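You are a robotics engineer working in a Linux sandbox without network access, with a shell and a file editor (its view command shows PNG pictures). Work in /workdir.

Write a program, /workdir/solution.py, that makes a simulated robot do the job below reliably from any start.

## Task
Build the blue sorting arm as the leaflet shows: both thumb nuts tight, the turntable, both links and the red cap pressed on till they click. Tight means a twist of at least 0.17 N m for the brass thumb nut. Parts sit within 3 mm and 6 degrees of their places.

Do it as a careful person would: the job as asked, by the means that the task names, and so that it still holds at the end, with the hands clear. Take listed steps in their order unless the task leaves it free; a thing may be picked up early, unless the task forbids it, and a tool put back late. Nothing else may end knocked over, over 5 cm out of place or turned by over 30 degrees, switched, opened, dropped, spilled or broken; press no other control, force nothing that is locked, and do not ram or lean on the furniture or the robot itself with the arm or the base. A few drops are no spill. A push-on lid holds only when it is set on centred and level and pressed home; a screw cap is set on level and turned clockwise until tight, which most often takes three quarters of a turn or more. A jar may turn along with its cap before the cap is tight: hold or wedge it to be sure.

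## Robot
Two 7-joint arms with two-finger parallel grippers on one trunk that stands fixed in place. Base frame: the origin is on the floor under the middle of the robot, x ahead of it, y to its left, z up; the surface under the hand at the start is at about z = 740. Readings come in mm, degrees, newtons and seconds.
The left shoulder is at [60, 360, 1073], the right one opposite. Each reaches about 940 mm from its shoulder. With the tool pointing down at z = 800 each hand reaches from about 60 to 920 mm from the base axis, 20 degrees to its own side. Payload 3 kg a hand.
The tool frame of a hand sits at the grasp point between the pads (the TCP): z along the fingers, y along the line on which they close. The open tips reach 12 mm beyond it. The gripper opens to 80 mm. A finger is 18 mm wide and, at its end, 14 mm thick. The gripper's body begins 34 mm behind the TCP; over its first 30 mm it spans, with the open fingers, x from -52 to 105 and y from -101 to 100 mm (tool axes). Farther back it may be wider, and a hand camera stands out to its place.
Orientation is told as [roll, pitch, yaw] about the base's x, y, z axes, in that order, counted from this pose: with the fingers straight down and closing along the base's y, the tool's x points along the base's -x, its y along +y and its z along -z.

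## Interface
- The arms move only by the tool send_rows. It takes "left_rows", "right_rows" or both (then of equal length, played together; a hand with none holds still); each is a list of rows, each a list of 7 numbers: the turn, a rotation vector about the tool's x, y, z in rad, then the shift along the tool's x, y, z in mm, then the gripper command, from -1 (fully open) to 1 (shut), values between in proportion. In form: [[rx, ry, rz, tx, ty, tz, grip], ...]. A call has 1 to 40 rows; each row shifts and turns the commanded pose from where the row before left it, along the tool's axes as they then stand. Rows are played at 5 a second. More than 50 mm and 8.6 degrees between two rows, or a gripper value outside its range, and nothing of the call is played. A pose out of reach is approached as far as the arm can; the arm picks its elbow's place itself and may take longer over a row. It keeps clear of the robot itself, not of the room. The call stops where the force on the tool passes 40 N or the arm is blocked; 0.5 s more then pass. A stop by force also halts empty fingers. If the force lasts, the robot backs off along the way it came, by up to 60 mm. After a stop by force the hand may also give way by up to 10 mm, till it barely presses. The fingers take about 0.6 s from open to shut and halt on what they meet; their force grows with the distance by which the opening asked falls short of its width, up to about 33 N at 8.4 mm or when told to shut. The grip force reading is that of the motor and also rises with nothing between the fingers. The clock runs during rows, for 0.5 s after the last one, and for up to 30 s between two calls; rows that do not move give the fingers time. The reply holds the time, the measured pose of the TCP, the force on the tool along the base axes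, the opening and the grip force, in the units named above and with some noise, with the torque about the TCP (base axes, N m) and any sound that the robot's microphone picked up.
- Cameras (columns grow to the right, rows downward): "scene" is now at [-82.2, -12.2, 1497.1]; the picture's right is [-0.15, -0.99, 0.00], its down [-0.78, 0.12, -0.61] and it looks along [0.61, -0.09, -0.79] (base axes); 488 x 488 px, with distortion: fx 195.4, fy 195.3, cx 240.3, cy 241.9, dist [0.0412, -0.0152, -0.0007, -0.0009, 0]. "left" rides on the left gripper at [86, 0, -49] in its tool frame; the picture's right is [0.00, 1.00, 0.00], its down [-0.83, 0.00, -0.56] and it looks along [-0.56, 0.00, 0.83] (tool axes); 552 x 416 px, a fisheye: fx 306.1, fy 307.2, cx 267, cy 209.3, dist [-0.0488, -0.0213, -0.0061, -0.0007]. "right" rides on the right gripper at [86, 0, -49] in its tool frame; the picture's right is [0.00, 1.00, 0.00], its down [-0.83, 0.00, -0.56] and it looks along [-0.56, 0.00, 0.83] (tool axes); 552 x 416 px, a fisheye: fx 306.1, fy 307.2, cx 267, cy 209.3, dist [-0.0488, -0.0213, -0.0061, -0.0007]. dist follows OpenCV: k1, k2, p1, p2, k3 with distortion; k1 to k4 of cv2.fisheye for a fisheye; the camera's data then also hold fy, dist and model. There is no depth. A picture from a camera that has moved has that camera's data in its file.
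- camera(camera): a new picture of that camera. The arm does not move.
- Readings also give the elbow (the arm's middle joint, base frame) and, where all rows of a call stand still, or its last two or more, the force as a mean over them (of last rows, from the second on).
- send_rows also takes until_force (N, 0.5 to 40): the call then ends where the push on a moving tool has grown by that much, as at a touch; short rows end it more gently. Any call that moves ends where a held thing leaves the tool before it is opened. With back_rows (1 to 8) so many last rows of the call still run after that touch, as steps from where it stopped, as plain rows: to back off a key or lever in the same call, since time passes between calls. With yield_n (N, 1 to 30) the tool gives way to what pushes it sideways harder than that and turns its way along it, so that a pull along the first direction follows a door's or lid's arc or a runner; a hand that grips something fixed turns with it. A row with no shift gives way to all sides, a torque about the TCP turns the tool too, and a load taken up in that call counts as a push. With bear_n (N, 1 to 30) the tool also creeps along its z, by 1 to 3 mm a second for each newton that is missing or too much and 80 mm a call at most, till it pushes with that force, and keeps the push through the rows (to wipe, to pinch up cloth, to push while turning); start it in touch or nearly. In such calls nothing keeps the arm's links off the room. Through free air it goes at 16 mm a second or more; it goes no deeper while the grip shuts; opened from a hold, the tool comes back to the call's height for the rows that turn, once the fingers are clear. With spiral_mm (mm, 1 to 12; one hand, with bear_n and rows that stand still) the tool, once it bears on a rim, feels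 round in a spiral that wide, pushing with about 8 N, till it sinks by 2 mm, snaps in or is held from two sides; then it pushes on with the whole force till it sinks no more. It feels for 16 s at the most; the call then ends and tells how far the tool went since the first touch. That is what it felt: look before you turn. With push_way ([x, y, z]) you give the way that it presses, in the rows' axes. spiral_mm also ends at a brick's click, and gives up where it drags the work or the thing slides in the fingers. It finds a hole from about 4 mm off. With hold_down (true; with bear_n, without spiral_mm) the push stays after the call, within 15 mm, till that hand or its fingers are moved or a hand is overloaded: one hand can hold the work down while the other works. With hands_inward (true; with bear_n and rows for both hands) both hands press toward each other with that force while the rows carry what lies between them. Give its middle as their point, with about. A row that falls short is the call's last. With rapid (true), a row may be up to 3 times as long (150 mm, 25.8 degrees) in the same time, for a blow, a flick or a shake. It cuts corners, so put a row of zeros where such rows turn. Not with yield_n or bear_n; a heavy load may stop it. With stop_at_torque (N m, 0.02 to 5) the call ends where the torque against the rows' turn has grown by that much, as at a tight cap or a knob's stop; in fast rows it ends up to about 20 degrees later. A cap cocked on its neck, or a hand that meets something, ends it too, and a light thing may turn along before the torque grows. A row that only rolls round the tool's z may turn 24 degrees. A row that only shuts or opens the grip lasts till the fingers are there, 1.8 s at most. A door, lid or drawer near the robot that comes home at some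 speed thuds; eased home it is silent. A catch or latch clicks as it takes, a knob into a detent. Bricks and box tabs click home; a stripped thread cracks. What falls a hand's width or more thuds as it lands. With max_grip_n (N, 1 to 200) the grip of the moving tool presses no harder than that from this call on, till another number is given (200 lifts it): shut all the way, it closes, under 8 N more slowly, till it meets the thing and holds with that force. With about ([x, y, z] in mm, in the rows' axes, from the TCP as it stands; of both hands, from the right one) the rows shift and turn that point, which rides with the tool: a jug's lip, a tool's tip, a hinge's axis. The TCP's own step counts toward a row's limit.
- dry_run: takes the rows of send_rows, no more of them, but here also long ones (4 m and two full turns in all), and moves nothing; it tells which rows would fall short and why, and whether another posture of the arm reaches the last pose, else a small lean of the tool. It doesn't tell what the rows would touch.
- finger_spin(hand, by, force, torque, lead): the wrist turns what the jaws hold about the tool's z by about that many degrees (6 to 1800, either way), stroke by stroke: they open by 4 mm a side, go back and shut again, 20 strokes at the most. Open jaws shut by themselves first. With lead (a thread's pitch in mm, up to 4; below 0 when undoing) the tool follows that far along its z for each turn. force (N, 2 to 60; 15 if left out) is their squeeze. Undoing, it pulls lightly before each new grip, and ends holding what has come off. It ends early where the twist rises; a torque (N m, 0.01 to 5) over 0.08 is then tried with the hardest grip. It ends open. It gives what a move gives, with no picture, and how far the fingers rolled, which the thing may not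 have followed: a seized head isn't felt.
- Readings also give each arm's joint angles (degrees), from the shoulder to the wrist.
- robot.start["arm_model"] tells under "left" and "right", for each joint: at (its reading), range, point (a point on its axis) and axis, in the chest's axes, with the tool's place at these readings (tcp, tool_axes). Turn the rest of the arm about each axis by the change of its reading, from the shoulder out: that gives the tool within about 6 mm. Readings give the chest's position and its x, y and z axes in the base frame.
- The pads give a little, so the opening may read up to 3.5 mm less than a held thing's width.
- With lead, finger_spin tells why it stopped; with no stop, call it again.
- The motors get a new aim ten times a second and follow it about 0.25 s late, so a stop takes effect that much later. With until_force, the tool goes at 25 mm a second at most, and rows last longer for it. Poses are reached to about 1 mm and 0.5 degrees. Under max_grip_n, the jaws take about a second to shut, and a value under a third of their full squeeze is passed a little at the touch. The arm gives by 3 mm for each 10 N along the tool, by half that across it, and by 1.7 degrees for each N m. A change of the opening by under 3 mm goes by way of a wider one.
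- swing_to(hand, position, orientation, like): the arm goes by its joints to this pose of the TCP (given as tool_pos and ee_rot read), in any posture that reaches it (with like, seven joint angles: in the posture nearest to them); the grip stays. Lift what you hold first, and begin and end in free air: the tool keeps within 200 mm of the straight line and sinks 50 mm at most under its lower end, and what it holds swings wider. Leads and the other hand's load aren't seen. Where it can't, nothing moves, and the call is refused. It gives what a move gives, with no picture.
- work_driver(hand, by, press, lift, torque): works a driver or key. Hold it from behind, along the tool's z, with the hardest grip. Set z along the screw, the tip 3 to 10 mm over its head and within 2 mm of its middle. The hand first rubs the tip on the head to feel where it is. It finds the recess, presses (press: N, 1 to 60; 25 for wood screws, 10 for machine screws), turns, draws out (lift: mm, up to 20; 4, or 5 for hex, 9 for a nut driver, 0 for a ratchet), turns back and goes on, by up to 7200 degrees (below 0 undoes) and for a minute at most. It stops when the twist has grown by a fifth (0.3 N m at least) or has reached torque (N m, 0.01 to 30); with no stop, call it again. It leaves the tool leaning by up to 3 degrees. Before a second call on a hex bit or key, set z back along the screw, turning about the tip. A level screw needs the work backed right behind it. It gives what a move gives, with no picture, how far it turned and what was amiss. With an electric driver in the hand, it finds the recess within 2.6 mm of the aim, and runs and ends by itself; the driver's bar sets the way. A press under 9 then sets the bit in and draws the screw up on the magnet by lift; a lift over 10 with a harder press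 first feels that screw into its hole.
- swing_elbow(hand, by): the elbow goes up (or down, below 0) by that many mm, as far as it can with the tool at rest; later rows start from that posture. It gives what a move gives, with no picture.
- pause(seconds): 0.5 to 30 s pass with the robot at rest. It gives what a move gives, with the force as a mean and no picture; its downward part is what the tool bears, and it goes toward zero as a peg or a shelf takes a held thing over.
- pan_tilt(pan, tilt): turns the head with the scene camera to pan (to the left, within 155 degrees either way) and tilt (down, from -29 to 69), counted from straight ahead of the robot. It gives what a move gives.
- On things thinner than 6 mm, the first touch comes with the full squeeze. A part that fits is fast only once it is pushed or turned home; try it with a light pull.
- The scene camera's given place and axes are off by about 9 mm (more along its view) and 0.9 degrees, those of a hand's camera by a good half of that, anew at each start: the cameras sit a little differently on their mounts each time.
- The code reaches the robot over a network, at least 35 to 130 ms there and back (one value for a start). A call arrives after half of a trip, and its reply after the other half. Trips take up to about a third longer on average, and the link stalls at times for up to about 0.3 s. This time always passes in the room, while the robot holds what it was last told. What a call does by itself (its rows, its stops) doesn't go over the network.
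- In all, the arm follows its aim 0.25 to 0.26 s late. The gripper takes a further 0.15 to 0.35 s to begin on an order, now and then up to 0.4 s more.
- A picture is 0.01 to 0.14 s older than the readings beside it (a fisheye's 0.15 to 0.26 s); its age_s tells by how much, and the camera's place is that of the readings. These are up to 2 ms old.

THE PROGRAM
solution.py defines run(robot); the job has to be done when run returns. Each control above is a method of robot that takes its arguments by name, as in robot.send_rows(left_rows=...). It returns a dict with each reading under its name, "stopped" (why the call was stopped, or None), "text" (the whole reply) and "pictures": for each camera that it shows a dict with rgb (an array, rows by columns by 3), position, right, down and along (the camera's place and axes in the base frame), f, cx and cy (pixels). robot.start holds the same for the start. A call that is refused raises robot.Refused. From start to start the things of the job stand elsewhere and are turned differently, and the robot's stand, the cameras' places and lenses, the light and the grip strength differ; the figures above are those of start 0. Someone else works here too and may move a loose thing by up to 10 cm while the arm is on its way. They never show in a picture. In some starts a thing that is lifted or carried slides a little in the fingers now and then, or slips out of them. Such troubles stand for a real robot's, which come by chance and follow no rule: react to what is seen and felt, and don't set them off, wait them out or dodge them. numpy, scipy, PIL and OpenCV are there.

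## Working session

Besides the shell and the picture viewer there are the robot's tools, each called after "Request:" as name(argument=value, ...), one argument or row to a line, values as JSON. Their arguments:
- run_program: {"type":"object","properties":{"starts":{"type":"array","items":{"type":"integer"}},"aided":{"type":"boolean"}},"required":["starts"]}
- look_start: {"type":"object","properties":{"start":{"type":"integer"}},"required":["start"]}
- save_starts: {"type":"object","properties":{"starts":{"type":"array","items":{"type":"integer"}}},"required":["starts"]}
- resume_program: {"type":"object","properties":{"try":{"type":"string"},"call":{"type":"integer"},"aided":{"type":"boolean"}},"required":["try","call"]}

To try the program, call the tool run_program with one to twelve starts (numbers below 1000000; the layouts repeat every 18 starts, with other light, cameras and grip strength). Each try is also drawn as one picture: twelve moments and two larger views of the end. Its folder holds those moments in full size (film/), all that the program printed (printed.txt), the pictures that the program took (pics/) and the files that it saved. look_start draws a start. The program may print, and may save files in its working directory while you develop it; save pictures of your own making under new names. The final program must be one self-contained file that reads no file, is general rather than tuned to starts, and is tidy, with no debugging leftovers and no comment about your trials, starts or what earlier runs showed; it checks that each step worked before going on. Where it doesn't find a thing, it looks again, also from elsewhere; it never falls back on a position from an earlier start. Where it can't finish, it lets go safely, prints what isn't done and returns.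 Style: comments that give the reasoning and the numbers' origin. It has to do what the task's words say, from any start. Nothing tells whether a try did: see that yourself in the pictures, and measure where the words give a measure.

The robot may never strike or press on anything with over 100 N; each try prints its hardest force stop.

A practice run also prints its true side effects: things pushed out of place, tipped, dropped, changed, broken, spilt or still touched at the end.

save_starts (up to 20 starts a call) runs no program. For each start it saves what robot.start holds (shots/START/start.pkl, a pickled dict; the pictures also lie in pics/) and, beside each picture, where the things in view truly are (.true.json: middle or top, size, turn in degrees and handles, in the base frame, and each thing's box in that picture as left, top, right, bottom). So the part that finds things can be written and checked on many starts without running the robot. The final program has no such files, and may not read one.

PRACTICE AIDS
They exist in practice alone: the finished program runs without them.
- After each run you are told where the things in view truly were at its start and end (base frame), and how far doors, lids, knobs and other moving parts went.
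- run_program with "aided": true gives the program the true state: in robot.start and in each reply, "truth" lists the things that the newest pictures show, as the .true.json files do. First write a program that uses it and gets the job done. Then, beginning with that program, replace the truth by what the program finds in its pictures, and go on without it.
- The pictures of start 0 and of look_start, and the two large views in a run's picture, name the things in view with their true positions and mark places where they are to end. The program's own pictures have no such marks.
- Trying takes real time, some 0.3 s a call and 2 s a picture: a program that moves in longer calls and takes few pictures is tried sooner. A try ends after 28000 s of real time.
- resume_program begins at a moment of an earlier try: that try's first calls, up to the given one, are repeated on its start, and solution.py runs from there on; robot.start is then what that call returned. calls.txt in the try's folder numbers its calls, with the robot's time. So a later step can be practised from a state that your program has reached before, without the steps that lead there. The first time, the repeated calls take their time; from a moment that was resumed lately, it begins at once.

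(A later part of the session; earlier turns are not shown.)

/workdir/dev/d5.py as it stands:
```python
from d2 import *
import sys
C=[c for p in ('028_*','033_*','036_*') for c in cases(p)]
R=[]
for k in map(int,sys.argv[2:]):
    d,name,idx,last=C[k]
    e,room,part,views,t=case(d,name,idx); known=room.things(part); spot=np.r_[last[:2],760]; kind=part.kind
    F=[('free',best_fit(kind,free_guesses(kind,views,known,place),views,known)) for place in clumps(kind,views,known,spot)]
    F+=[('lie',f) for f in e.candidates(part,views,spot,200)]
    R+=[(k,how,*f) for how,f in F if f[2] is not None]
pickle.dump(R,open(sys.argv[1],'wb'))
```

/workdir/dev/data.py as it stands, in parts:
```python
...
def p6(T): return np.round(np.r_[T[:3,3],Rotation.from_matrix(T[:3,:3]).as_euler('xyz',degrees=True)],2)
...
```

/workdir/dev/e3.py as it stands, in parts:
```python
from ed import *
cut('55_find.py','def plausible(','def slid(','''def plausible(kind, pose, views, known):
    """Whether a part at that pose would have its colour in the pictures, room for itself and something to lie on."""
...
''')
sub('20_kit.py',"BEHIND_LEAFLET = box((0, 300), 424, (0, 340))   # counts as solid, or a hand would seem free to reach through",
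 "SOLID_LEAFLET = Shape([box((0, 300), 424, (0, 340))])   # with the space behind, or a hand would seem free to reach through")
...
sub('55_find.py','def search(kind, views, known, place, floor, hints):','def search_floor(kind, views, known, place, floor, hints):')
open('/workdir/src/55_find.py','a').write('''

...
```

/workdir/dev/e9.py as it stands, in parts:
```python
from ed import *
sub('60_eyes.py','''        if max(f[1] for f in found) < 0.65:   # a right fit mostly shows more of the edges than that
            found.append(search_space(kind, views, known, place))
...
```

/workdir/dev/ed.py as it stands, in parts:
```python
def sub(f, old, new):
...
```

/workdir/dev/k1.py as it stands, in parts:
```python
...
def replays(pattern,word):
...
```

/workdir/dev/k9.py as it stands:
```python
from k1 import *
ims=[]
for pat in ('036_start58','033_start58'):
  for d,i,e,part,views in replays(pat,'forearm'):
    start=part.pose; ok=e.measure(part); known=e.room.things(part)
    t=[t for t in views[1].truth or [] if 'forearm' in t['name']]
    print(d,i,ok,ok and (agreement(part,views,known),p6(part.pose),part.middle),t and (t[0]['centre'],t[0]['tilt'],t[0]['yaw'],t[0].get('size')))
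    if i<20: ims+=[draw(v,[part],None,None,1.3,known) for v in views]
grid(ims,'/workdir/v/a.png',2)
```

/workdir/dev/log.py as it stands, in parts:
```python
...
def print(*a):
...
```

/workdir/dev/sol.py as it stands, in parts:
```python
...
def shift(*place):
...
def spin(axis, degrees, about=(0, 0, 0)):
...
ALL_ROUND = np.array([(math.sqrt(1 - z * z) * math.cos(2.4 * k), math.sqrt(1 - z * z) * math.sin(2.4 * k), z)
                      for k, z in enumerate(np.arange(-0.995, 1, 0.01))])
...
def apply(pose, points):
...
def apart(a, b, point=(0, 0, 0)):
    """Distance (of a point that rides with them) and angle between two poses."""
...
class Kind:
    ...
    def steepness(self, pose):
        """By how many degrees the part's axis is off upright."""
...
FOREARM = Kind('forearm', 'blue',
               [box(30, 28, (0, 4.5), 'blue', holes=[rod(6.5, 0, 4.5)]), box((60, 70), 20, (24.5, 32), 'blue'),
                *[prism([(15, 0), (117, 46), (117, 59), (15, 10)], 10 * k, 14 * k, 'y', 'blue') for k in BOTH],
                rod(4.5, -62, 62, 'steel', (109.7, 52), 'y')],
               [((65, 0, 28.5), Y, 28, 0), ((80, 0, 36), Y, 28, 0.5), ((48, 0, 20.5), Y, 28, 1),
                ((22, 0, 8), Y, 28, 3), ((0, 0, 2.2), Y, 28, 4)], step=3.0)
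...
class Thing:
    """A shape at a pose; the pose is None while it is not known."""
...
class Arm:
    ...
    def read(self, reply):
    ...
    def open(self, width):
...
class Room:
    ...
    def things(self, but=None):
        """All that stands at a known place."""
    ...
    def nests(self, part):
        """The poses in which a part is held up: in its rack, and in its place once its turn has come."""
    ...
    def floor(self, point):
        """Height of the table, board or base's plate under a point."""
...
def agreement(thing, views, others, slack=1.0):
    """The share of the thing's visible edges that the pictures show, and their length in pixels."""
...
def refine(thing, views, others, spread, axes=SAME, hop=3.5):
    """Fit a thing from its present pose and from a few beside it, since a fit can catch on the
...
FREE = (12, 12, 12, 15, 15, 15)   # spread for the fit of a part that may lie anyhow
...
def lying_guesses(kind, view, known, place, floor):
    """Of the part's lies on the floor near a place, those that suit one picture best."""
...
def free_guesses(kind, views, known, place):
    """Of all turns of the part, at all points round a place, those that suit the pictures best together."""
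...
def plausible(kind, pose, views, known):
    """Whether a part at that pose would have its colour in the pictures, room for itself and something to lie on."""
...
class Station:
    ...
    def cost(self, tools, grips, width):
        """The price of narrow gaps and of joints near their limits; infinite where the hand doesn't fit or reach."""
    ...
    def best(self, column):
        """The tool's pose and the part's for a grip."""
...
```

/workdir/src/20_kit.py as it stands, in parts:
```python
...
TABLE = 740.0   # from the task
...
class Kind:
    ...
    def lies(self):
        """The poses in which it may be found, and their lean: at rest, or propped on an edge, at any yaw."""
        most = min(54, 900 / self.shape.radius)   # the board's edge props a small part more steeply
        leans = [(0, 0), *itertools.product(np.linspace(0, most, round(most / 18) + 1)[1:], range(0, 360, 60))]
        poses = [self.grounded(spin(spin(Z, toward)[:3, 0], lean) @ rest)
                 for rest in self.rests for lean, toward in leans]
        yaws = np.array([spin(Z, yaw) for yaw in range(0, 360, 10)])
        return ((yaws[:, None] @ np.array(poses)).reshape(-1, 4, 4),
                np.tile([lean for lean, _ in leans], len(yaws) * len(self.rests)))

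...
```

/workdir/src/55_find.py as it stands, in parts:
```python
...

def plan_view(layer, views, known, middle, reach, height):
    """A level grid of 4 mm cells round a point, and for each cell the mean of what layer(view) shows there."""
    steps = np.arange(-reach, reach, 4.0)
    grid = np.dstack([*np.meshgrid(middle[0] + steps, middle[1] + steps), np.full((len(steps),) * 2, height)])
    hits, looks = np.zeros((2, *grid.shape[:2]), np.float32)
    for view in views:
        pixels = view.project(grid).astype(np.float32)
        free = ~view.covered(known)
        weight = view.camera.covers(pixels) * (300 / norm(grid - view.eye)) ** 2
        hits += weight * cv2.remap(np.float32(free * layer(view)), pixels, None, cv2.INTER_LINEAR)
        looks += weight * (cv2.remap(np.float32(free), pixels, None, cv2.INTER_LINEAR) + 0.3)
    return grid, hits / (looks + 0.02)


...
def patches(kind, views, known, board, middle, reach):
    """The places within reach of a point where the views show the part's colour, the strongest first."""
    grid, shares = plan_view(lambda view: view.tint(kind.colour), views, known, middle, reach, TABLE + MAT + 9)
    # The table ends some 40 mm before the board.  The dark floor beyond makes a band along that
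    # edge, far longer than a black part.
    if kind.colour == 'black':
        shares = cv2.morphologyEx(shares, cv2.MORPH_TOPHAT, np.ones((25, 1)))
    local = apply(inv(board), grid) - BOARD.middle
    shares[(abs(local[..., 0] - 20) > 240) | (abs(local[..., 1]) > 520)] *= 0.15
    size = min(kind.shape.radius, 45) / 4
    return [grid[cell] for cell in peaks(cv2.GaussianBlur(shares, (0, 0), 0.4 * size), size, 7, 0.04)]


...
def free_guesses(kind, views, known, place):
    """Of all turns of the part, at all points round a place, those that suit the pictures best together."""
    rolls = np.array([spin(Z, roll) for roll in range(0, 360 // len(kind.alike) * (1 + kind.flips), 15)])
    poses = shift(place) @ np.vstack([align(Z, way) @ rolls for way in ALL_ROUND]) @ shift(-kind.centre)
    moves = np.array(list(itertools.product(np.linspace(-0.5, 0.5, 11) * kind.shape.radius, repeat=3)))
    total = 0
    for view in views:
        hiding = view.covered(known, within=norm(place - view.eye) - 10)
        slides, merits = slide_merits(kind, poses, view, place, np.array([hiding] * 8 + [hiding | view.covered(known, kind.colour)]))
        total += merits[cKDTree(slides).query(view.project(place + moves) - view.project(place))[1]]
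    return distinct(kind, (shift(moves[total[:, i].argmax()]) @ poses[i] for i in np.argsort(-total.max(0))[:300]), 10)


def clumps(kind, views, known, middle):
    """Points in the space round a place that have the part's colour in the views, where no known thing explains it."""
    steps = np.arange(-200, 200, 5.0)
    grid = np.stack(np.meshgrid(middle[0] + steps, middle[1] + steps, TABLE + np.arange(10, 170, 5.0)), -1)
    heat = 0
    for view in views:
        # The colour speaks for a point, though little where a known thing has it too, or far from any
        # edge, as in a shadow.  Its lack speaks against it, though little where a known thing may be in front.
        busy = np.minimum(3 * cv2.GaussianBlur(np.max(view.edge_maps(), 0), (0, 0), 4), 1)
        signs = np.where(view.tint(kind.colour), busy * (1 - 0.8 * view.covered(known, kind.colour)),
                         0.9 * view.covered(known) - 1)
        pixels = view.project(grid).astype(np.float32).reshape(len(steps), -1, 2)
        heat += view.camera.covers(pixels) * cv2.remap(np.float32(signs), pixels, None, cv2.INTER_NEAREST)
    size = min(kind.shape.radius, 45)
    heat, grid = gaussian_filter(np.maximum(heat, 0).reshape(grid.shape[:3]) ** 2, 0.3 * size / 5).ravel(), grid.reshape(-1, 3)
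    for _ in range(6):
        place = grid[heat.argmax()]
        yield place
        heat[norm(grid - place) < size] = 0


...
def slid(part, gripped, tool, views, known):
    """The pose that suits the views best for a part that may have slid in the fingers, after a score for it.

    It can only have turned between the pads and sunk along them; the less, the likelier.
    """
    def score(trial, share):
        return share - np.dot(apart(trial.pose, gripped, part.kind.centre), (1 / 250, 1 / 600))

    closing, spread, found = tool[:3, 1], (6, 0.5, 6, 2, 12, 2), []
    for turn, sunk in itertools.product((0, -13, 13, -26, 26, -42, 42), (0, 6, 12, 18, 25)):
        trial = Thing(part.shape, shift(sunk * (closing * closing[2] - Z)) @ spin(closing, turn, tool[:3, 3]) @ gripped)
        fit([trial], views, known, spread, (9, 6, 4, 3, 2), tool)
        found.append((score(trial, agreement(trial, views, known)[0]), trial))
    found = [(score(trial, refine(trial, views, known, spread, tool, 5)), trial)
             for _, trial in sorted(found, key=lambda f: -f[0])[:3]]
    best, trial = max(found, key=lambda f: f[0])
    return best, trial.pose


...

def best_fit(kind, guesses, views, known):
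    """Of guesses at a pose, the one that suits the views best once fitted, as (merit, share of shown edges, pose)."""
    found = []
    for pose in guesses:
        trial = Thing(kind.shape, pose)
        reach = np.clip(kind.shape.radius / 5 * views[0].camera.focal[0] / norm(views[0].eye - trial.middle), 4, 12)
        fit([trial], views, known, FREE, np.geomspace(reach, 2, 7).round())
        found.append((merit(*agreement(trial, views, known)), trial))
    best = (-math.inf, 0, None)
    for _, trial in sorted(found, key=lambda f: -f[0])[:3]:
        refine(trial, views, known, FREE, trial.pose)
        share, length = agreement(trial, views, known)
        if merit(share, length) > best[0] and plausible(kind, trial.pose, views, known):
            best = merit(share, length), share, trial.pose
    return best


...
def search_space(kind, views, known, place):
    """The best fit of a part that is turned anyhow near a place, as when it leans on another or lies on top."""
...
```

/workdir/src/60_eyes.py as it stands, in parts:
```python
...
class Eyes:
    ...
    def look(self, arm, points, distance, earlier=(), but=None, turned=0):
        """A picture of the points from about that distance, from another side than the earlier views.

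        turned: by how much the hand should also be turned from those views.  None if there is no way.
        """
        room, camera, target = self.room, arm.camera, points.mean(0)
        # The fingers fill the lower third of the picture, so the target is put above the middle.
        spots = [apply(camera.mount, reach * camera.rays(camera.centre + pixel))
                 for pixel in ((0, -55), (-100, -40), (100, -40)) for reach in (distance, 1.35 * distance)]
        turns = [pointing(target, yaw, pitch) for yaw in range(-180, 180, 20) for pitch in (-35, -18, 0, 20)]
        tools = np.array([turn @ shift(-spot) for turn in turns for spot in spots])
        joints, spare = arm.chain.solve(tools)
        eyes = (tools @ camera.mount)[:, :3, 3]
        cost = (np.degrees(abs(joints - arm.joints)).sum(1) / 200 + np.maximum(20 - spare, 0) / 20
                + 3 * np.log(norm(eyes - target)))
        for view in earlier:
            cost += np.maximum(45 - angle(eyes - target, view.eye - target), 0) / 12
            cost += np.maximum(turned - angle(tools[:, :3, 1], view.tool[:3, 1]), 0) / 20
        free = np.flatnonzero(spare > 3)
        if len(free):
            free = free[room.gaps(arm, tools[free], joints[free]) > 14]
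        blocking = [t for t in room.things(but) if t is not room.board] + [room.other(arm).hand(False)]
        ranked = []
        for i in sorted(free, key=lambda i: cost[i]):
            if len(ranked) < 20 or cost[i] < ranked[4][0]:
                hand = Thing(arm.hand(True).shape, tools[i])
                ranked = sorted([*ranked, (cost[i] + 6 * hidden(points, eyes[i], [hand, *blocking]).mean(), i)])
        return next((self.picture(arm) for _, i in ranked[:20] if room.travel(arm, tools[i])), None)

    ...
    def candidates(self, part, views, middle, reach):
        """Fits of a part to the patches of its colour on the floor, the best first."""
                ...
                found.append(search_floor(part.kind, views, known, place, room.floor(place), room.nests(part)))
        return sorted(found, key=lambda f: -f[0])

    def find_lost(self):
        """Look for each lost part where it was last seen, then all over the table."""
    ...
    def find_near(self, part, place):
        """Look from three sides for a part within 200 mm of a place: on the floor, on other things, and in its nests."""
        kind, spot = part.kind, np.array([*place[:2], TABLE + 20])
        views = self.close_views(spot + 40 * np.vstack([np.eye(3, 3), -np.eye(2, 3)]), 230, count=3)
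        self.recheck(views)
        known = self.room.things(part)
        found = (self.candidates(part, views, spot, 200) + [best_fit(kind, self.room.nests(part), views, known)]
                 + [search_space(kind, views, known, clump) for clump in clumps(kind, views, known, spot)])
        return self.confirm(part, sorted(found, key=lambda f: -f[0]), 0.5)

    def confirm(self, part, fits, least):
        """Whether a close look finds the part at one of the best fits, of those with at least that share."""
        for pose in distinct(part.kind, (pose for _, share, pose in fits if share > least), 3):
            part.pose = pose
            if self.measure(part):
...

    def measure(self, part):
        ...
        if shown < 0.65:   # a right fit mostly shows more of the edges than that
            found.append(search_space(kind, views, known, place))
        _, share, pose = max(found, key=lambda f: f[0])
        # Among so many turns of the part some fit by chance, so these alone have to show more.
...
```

View /workdir/v/a.png

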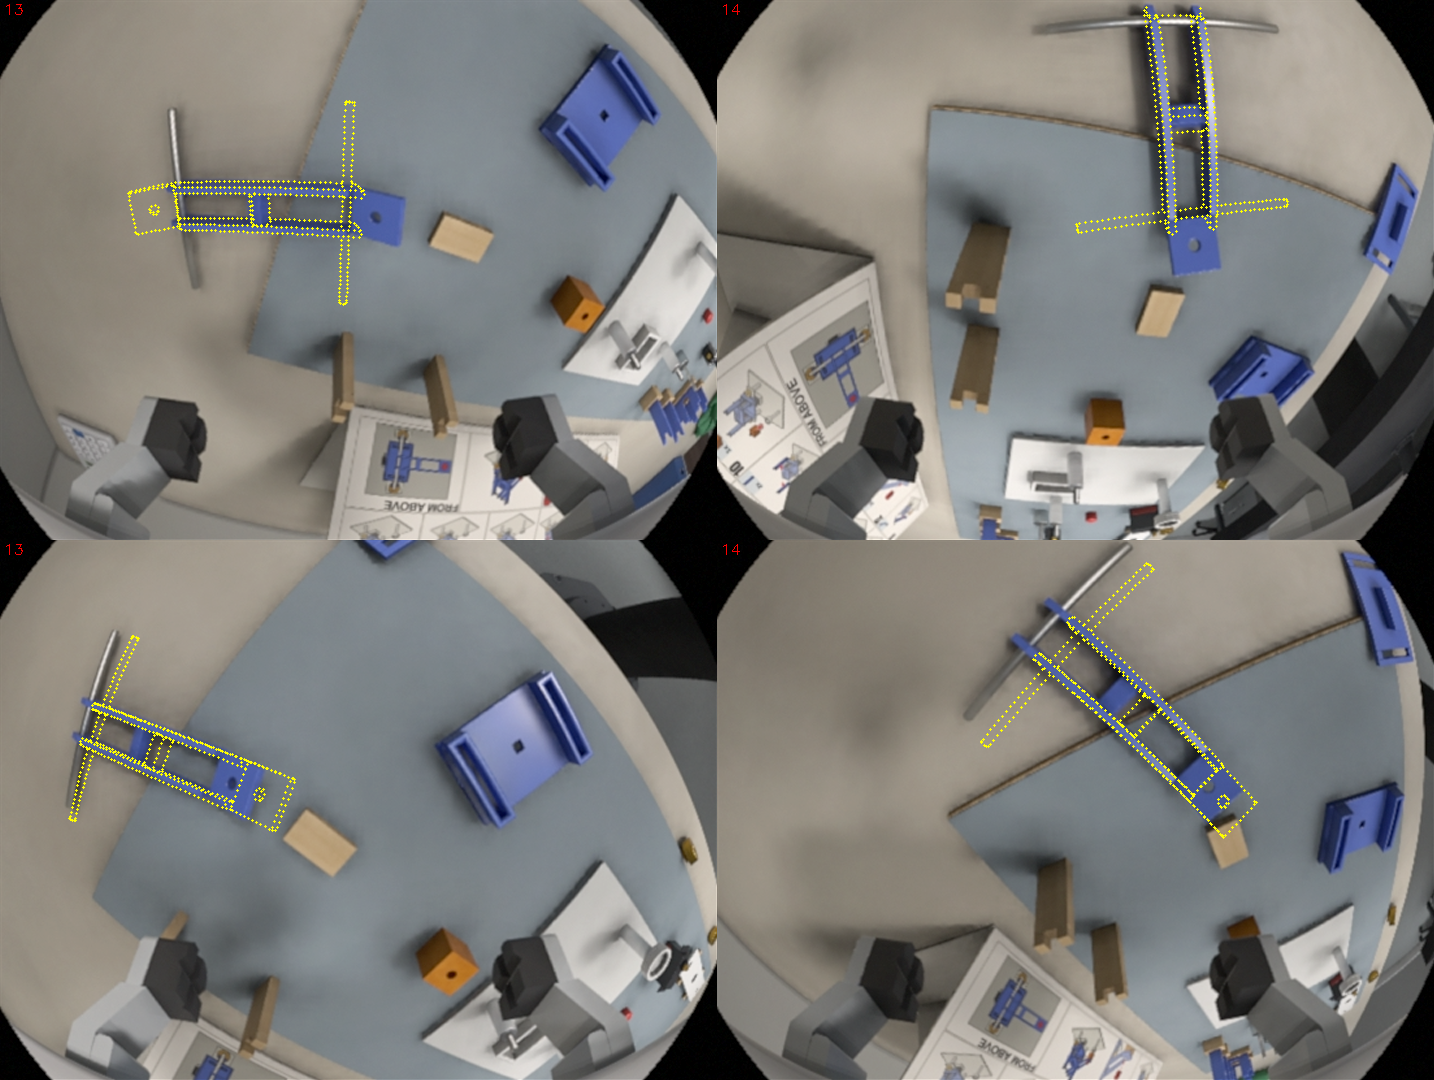

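```bash
cd /workdir/dev; export OMP_NUM_THREADS=1 OPENBLAS_NUM_THREADS=1; cat > k10.py <<'E'
from k1 import *
import sol
for pat in ('036_start58','033_start58'):
  for d,i,e,part,views in replays(pat,'forearm'):
    known=e.room.things(part); kind=FOREARM
    T=spin(Z,-72)@spin(Y,32); T=shift(np.array((668,-441,761))-apply(T,kind.shape.middle))@T
    t=Thing(kind.shape,T); refine(t,views,known,FREE,T); T=t.pose; print(d,'true',agreement(t,views,known),p6(T),t.middle,t.bottom,plausible(kind,T,views,known),'start',p6(part.pose),part.middle)
    place=part.middle; print('floor',e.room.floor(place),[kind.steepness(r) for r in kind.rests],kind.centre,kind.shape.middle,kind.shape.radius)
    for v in views:
        for g in lying_guesses(kind,v,known,place,e.room.floor(place)): print('  lie',np.round(apart(g,T,kind.centre)),end='')
        print()
    for g in free_guesses(kind,views,known,place): print('  free',np.round(apart(g,T,kind.centre)),end='')
    print()
E
python3 k10.py; for f in ../runs/0{2,3}*_start{22,40,18,36,54,0,24,32,68}/log.txt; do [ -f $f ] && grep -E "measure.*forearm" $f | head -3 | sed "s|^|${f:8:12} |" | cut -c1-170; done
```

```text
036_start58 true (np.float64(0.7855174343580035), np.float64(3262.5447828281485)) [ 650.11 -385.62  762.13    1.46   29.96  -71.25] [ 668.34 -441.65  762.21] 743.2260173803353 True start [ 635.2  -334.5   772.27 -179.69  -13.48  -73.85] [ 651.07 -388.7   755.47]
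floor 749.0 [np.float64(24.58157448301065), np.float64(157.56530794631385)] [75.35  0.   34.98] [51.   0.  29.5] 89.89097902687266
  lie [ 66. 172.]  lie [ 54. 179.]  lie [ 57. 172.]  lie [ 35. 174.]  lie [ 51. 178.]  lie [ 27. 178.]
  lie [ 41. 178.]  lie [ 48. 172.]  lie [ 56. 178.]  lie [33.  6.]  lie [ 39. 179.]  lie [ 39. 174.]
  free [ 52. 169.]  free [ 52. 177.]  free [ 52. 177.]  free [ 60. 175.]  free [ 60. 163.]  free [ 50. 172.]  free [ 64. 172.]  free [ 50. 177.]  free [ 51. 179.]  free [ 32. 153.]
033_start58 true (np.float64(0.7646634723926884), np.float64(3137.6791738115107)) [ 650.04 -385.16  761.66    2.55   30.84  -70.61] [ 668.35 -441.15  760.81] 740.5914226957053 True start [ 633.69 -334.64  772.1  -179.58  -13.36  -73.58] [ 649.85 -388.72  755.18]
floor 749.0 [np.float64(24.58157448301065), np.float64(157.56530794631385)] [75.35  0.   34.98] [51.   0.  29.5] 89.89097902687266
  lie [ 23. 177.]  lie [29.  7.]  lie [ 20. 178.]  lie [ 66. 180.]  lie [22.  4.]  lie [ 55. 172.]
  lie [ 39. 177.]  lie [38. 15.]  lie [ 47. 163.]  lie [ 34. 178.]  lie [ 68. 172.]  lie [ 38. 178.]
  free [ 77. 124.]  free [ 58. 139.]  free [ 51. 179.]  free [ 58. 172.]  free [43. 83.]  free [ 55. 176.]  free [ 52. 166.]  free [ 82. 129.]  free [ 31. 154.]  free [ 47. 171.]
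028_start22/ [ 106.9]   measure v14 forearm True 0.76 [ 650.1 -385.6  763.3    1.8   30.7  -71.1] err [-0.7 -0.6  1.6] tilt 31/32 yaw -71/-72
028_start22/ [1568.5]   measure v132 forearm True 0.81 [ 649.8 -387.1  763.6    0.7   30.9  -71.3] err [ 0.3 -0.   1.7] tilt 31/32 yaw -71/-72
020_start18/ [1533.4]   measure v122 forearm True 0.73 [ 580.2 -364.9  756.9    1.5   24.5  177.1] err [-0.3 -0.1  1.5] tilt 25/25 yaw 177/177
028_start24/ [1164.6]   measure v112 forearm True 0.71 [ 648.5 -388.1  756.2    1.6   23.3   98.8] err [-0.7 -0.1  2.2] tilt 23/25 yaw 99/98
020_start32/ [1495.4]   measure v125 forearm True 0.76 [ 710.4 -373.4  756.3    0.4   22.9   -6.7] err [ 0.5 -0.4  2.5] tilt 23/25 yaw -7/-7
033_start54/ [1263.5]   measure v109 forearm True 0.80 [ 580.4 -365.2  756.2    0.7   24.5  176.7] err [-0.1 -0.5  1. ] tilt 24/25 yaw 177/176
033_start68/ [1319.3]   measure v124 forearm True 0.75 [ 710.3 -373.1  755.3   -0.1   22.8   -6.8] err [0.3 0.  1.7] tilt 23/25 yaw -7/-7
036_start68/ [1320.6]   measure v120 forearm True 0.78 [ 710.8 -373.1  755.8    0.    22.7   -6.9] err [ 0.8 -0.1  2.3] tilt 23/25 yaw -7/-7
```

```bash
cd /workdir/dev; export OMP_NUM_THREADS=1 OPENBLAS_NUM_THREADS=1; cat > e10.py <<'E'
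from ed import *
sub('20_kit.py','''        yaws = np.array([spin(Z, yaw) for yaw in range(0, 360, 10)])
        return (''','''        poses = [shift(-apply(pose, self.shape.middle) * (1, 1, 0)) @ pose for pose in poses]
        yaws = np.array([spin(Z, yaw) for yaw in range(0, 360, 10)])
        return (''')
sub('20_kit.py','"""The poses in which it may be found, and their lean:','"""The poses in which it may lie over the origin, and their lean:')
sub('55_find.py',"for way in ALL_ROUND]) @ shift(-kind.centre)","for way in ALL_ROUND]) @ shift(-kind.shape.middle)")
sub('55_find.py',"def clumps(kind, views, known, middle):","def clumps(kind, views, known, middle, reach):")
sub('55_find.py',"    steps = np.arange(-200, 200, 5.0)","    steps = np.arange(-reach, reach, 5.0)")
sub('55_find.py',"size, 7, 0.04)]","size, 9, 0.04)]")
sub('60_eyes.py','''        known = self.room.things(part)
        found = (self.candidates(part, views, spot, 200) + [best_fit(kind, self.room.nests(part), views, known)]
                 + [search_space(kind, views, known, clump) for clump in clumps(kind, views, known, spot)])
        return self.confirm(part, sorted(found, key=lambda f: -f[0]), 0.5)
''','''        nested = best_fit(part.kind, self.room.nests(part), views, self.room.things(part))
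        return self.confirm(part, [nested, *self.all_candidates(part, views, spot, 200)], 0.5)
''')
sub('60_eyes.py',"        kind, spot = part.kind, np.array([*place[:2], TABLE + 20])\n","        spot = np.array([*place[:2], TABLE + 20])\n")
sub('60_eyes.py',"(pose for _, share, pose in fits if share > least), 3):","(pose for _, share, pose in ranked(fits) if share > least), 3):")
sub('60_eyes.py','''        return sorted(found, key=lambda f: -f[0])

    def find_lost''','''        return ranked(found)

    def all_candidates(self, part, views, middle, reach):
        """The same with the fits off the floor, which need close views from several sides."""
        known = self.room.things(part)
        return self.candidates(part, views, middle, reach) + [
            search_space(part.kind, views, known, place) for place in clumps(part.kind, views, known, middle, reach)]

    def find_lost''')
sub('60_eyes.py',"            found.append(search_space(kind, views, known, place))\n        _, share, pose = max(found, key=lambda f: f[0])","            found += self.all_candidates(part, views, place, part.shape.radius + 15)\n        _, share, pose = ranked(found)[0]")
sub('55_find.py','''def best_fit(''','''def ranked(found):
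    """Tuples in the order of the scores that they begin with, the best first."""
    return sorted(found, key=lambda f: -f[0])


def best_fit(''')
import re
s=open('/workdir/src/55_find.py').read()
i=s.index('def ranked('); j=s.index('def best_fit('); block=s[i:j]; s=s[:i]+s[j:]
s=s.replace('def plan_view(',block+'def plan_view(')
s=s.replace("for _, trial in sorted(found, key=lambda f: -f[0])[:3]","for _, trial in ranked(found)[:3]").replace("max(found, key=lambda f: f[0])","ranked(found)[0]")
open('/workdir/src/55_find.py','w').write(s)
s=open('/workdir/src/60_eyes.py').read()
s=s.replace("max(found, key=lambda f: f[0])","ranked(found)[0]")
s=s.replace("        ranked = []\n","        best = []\n").replace("len(ranked) < 20 or cost[i] < ranked[4][0]","len(best) < 20 or cost[i] < best[4][0]").replace("ranked = sorted([*ranked,","best = sorted([*best,").replace("in ranked[:20]","in best[:20]")
open('/workdir/src/60_eyes.py','w').write(s)
E
python3 e10.py; cd ..; ./build.sh; cd dev; grep -n "ranked" ../src/*.py | cut -c1-150; sed -i 's/clumps(kind,views,known,spot)/clumps(kind,views,known,spot,200)/' d3.py d4.py d5.py; python3 k9.py
```

```text
../src/55_find.py:8:def ranked(found):
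../src/55_find.py:72:    pose = ranked(found)[0][1]
../src/55_find.py:216:             for _, trial in ranked(found)[:3]]
../src/55_find.py:217:    best, trial = ranked(found)[0]
../src/55_find.py:248:    for _, trial in ranked(found)[:3]:
../src/60_eyes.py:151:        return ranked(found)
../src/60_eyes.py:180:        for pose in distinct(part.kind, (pose for _, share, pose in ranked(fits) if share > least), 3):
../src/60_eyes.py:206:        _, share, pose = ranked(found)[0]
../src/60_eyes.py:276:        for thing, pose in zip(built, ranked(found)[0][1]):
036_start58 14 True ((np.float64(0.7862631892770502), np.float64(3262.415576658192)), array([ 650.11, -385.64,  762.15,    1.47,   29.99,  -71.24]), array([ 668.34, -441.67,  762.2 ])) ([668.0, -441.0, 761.0], 32, -162.0, [124.0, 132.0, 58.0])
033_start58 14 True ((np.float64(0.7421524964636034), np.float64(3143.5777997852747)), array([ 650.19, -386.08,  763.38,    6.38,   32.16,  -68.74]), array([ 668.44, -442.05,  761.05])) ([668.0, -441.0, 761.0], 32, -162.0, [124.0, 132.0, 58.0])
```

```bash
cd /workdir; ls; ls src dev; wc -l src/*.py; cat build.sh
```

```text
__pycache__
build.sh
dev
pics
runs
shots
solution.py
src
src_v1
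src_v2
src_v3
src_v4
src_v5
src_v6
start0
tab.py
v
dev:
b1.py
b2.py
base.py
brief.py
c1.py
c2.py
c3.py
c4.py
cam.py
collect.py
d1.py
d2.py
d3.py
d4.py
d5.py
d6.py
d7.py
data.py
drops.pkl
e1.py
e10.py
e2.py
e3.py
e4.py
e5.py
e6.py
e7.py
e8.py
e9.py
ed.py
f1.py
f2.py
f3.py
f4.py
f5.py
fake.py
geo.py
h1.py
h2.py
h3.py
i1.py
j1.py
k1.py
k10.py
k2.py
k3.py
k9.py
l1.py
l2.py
log.py
m1.pkl
m1.py
m2.pkl
m2.py
m3.py
m4.py
m5.py
m6.py
mock.py
mock2.py
off.py
p1.py
p2.py
p3.py
p4.py
p5.py
p6.py
p7.py
p8.py
put.py
q1.py
q2.py
q3.py
resume.py
s1.py
scan.py
sheet.py
sol.py
st.py
t1.py
t2.py
t3.py
t4.py
t5.py
t58.py
t64.py
tr.py
w1.py
w2.py
w3.py
w4.py
why.py
x1.py
x2.py
x3.py
x4.py
x5.py
xbase.py
z1.py

src:
10_geometry.py
20_kit.py
30_arm.py
40_room.py
50_camera.py
55_find.py
60_eyes.py
70_grips.py
75_plan.py
77_push.py
80_job.py
   277 src/10_geometry.py
   271 src/20_kit.py
   257 src/30_arm.py
   195 src/40_room.py
   240 src/50_camera.py
   266 src/55_find.py
   327 src/60_eyes.py
   131 src/70_grips.py
   144 src/75_plan.py
    91 src/77_push.py
   330 src/80_job.py
  2529 total
#!/bin/sh
# ./build.sh [extra dev files]  -> solution.py (and dev/sol.py for offline use)
cd /workdir
python3 - "$@" <<'P'
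import glob,sys
body='\n\n\n'.join(open(f).read().strip('\n') for f in sorted(glob.glob('src/*.py')))+'\n'
open('dev/sol.py','w').write(body)
open('solution.py','w').write(body+''.join('\n\n'+open(f).read() for f in sys.argv[1:]))
P
python3 -m py_compile solution.py
```

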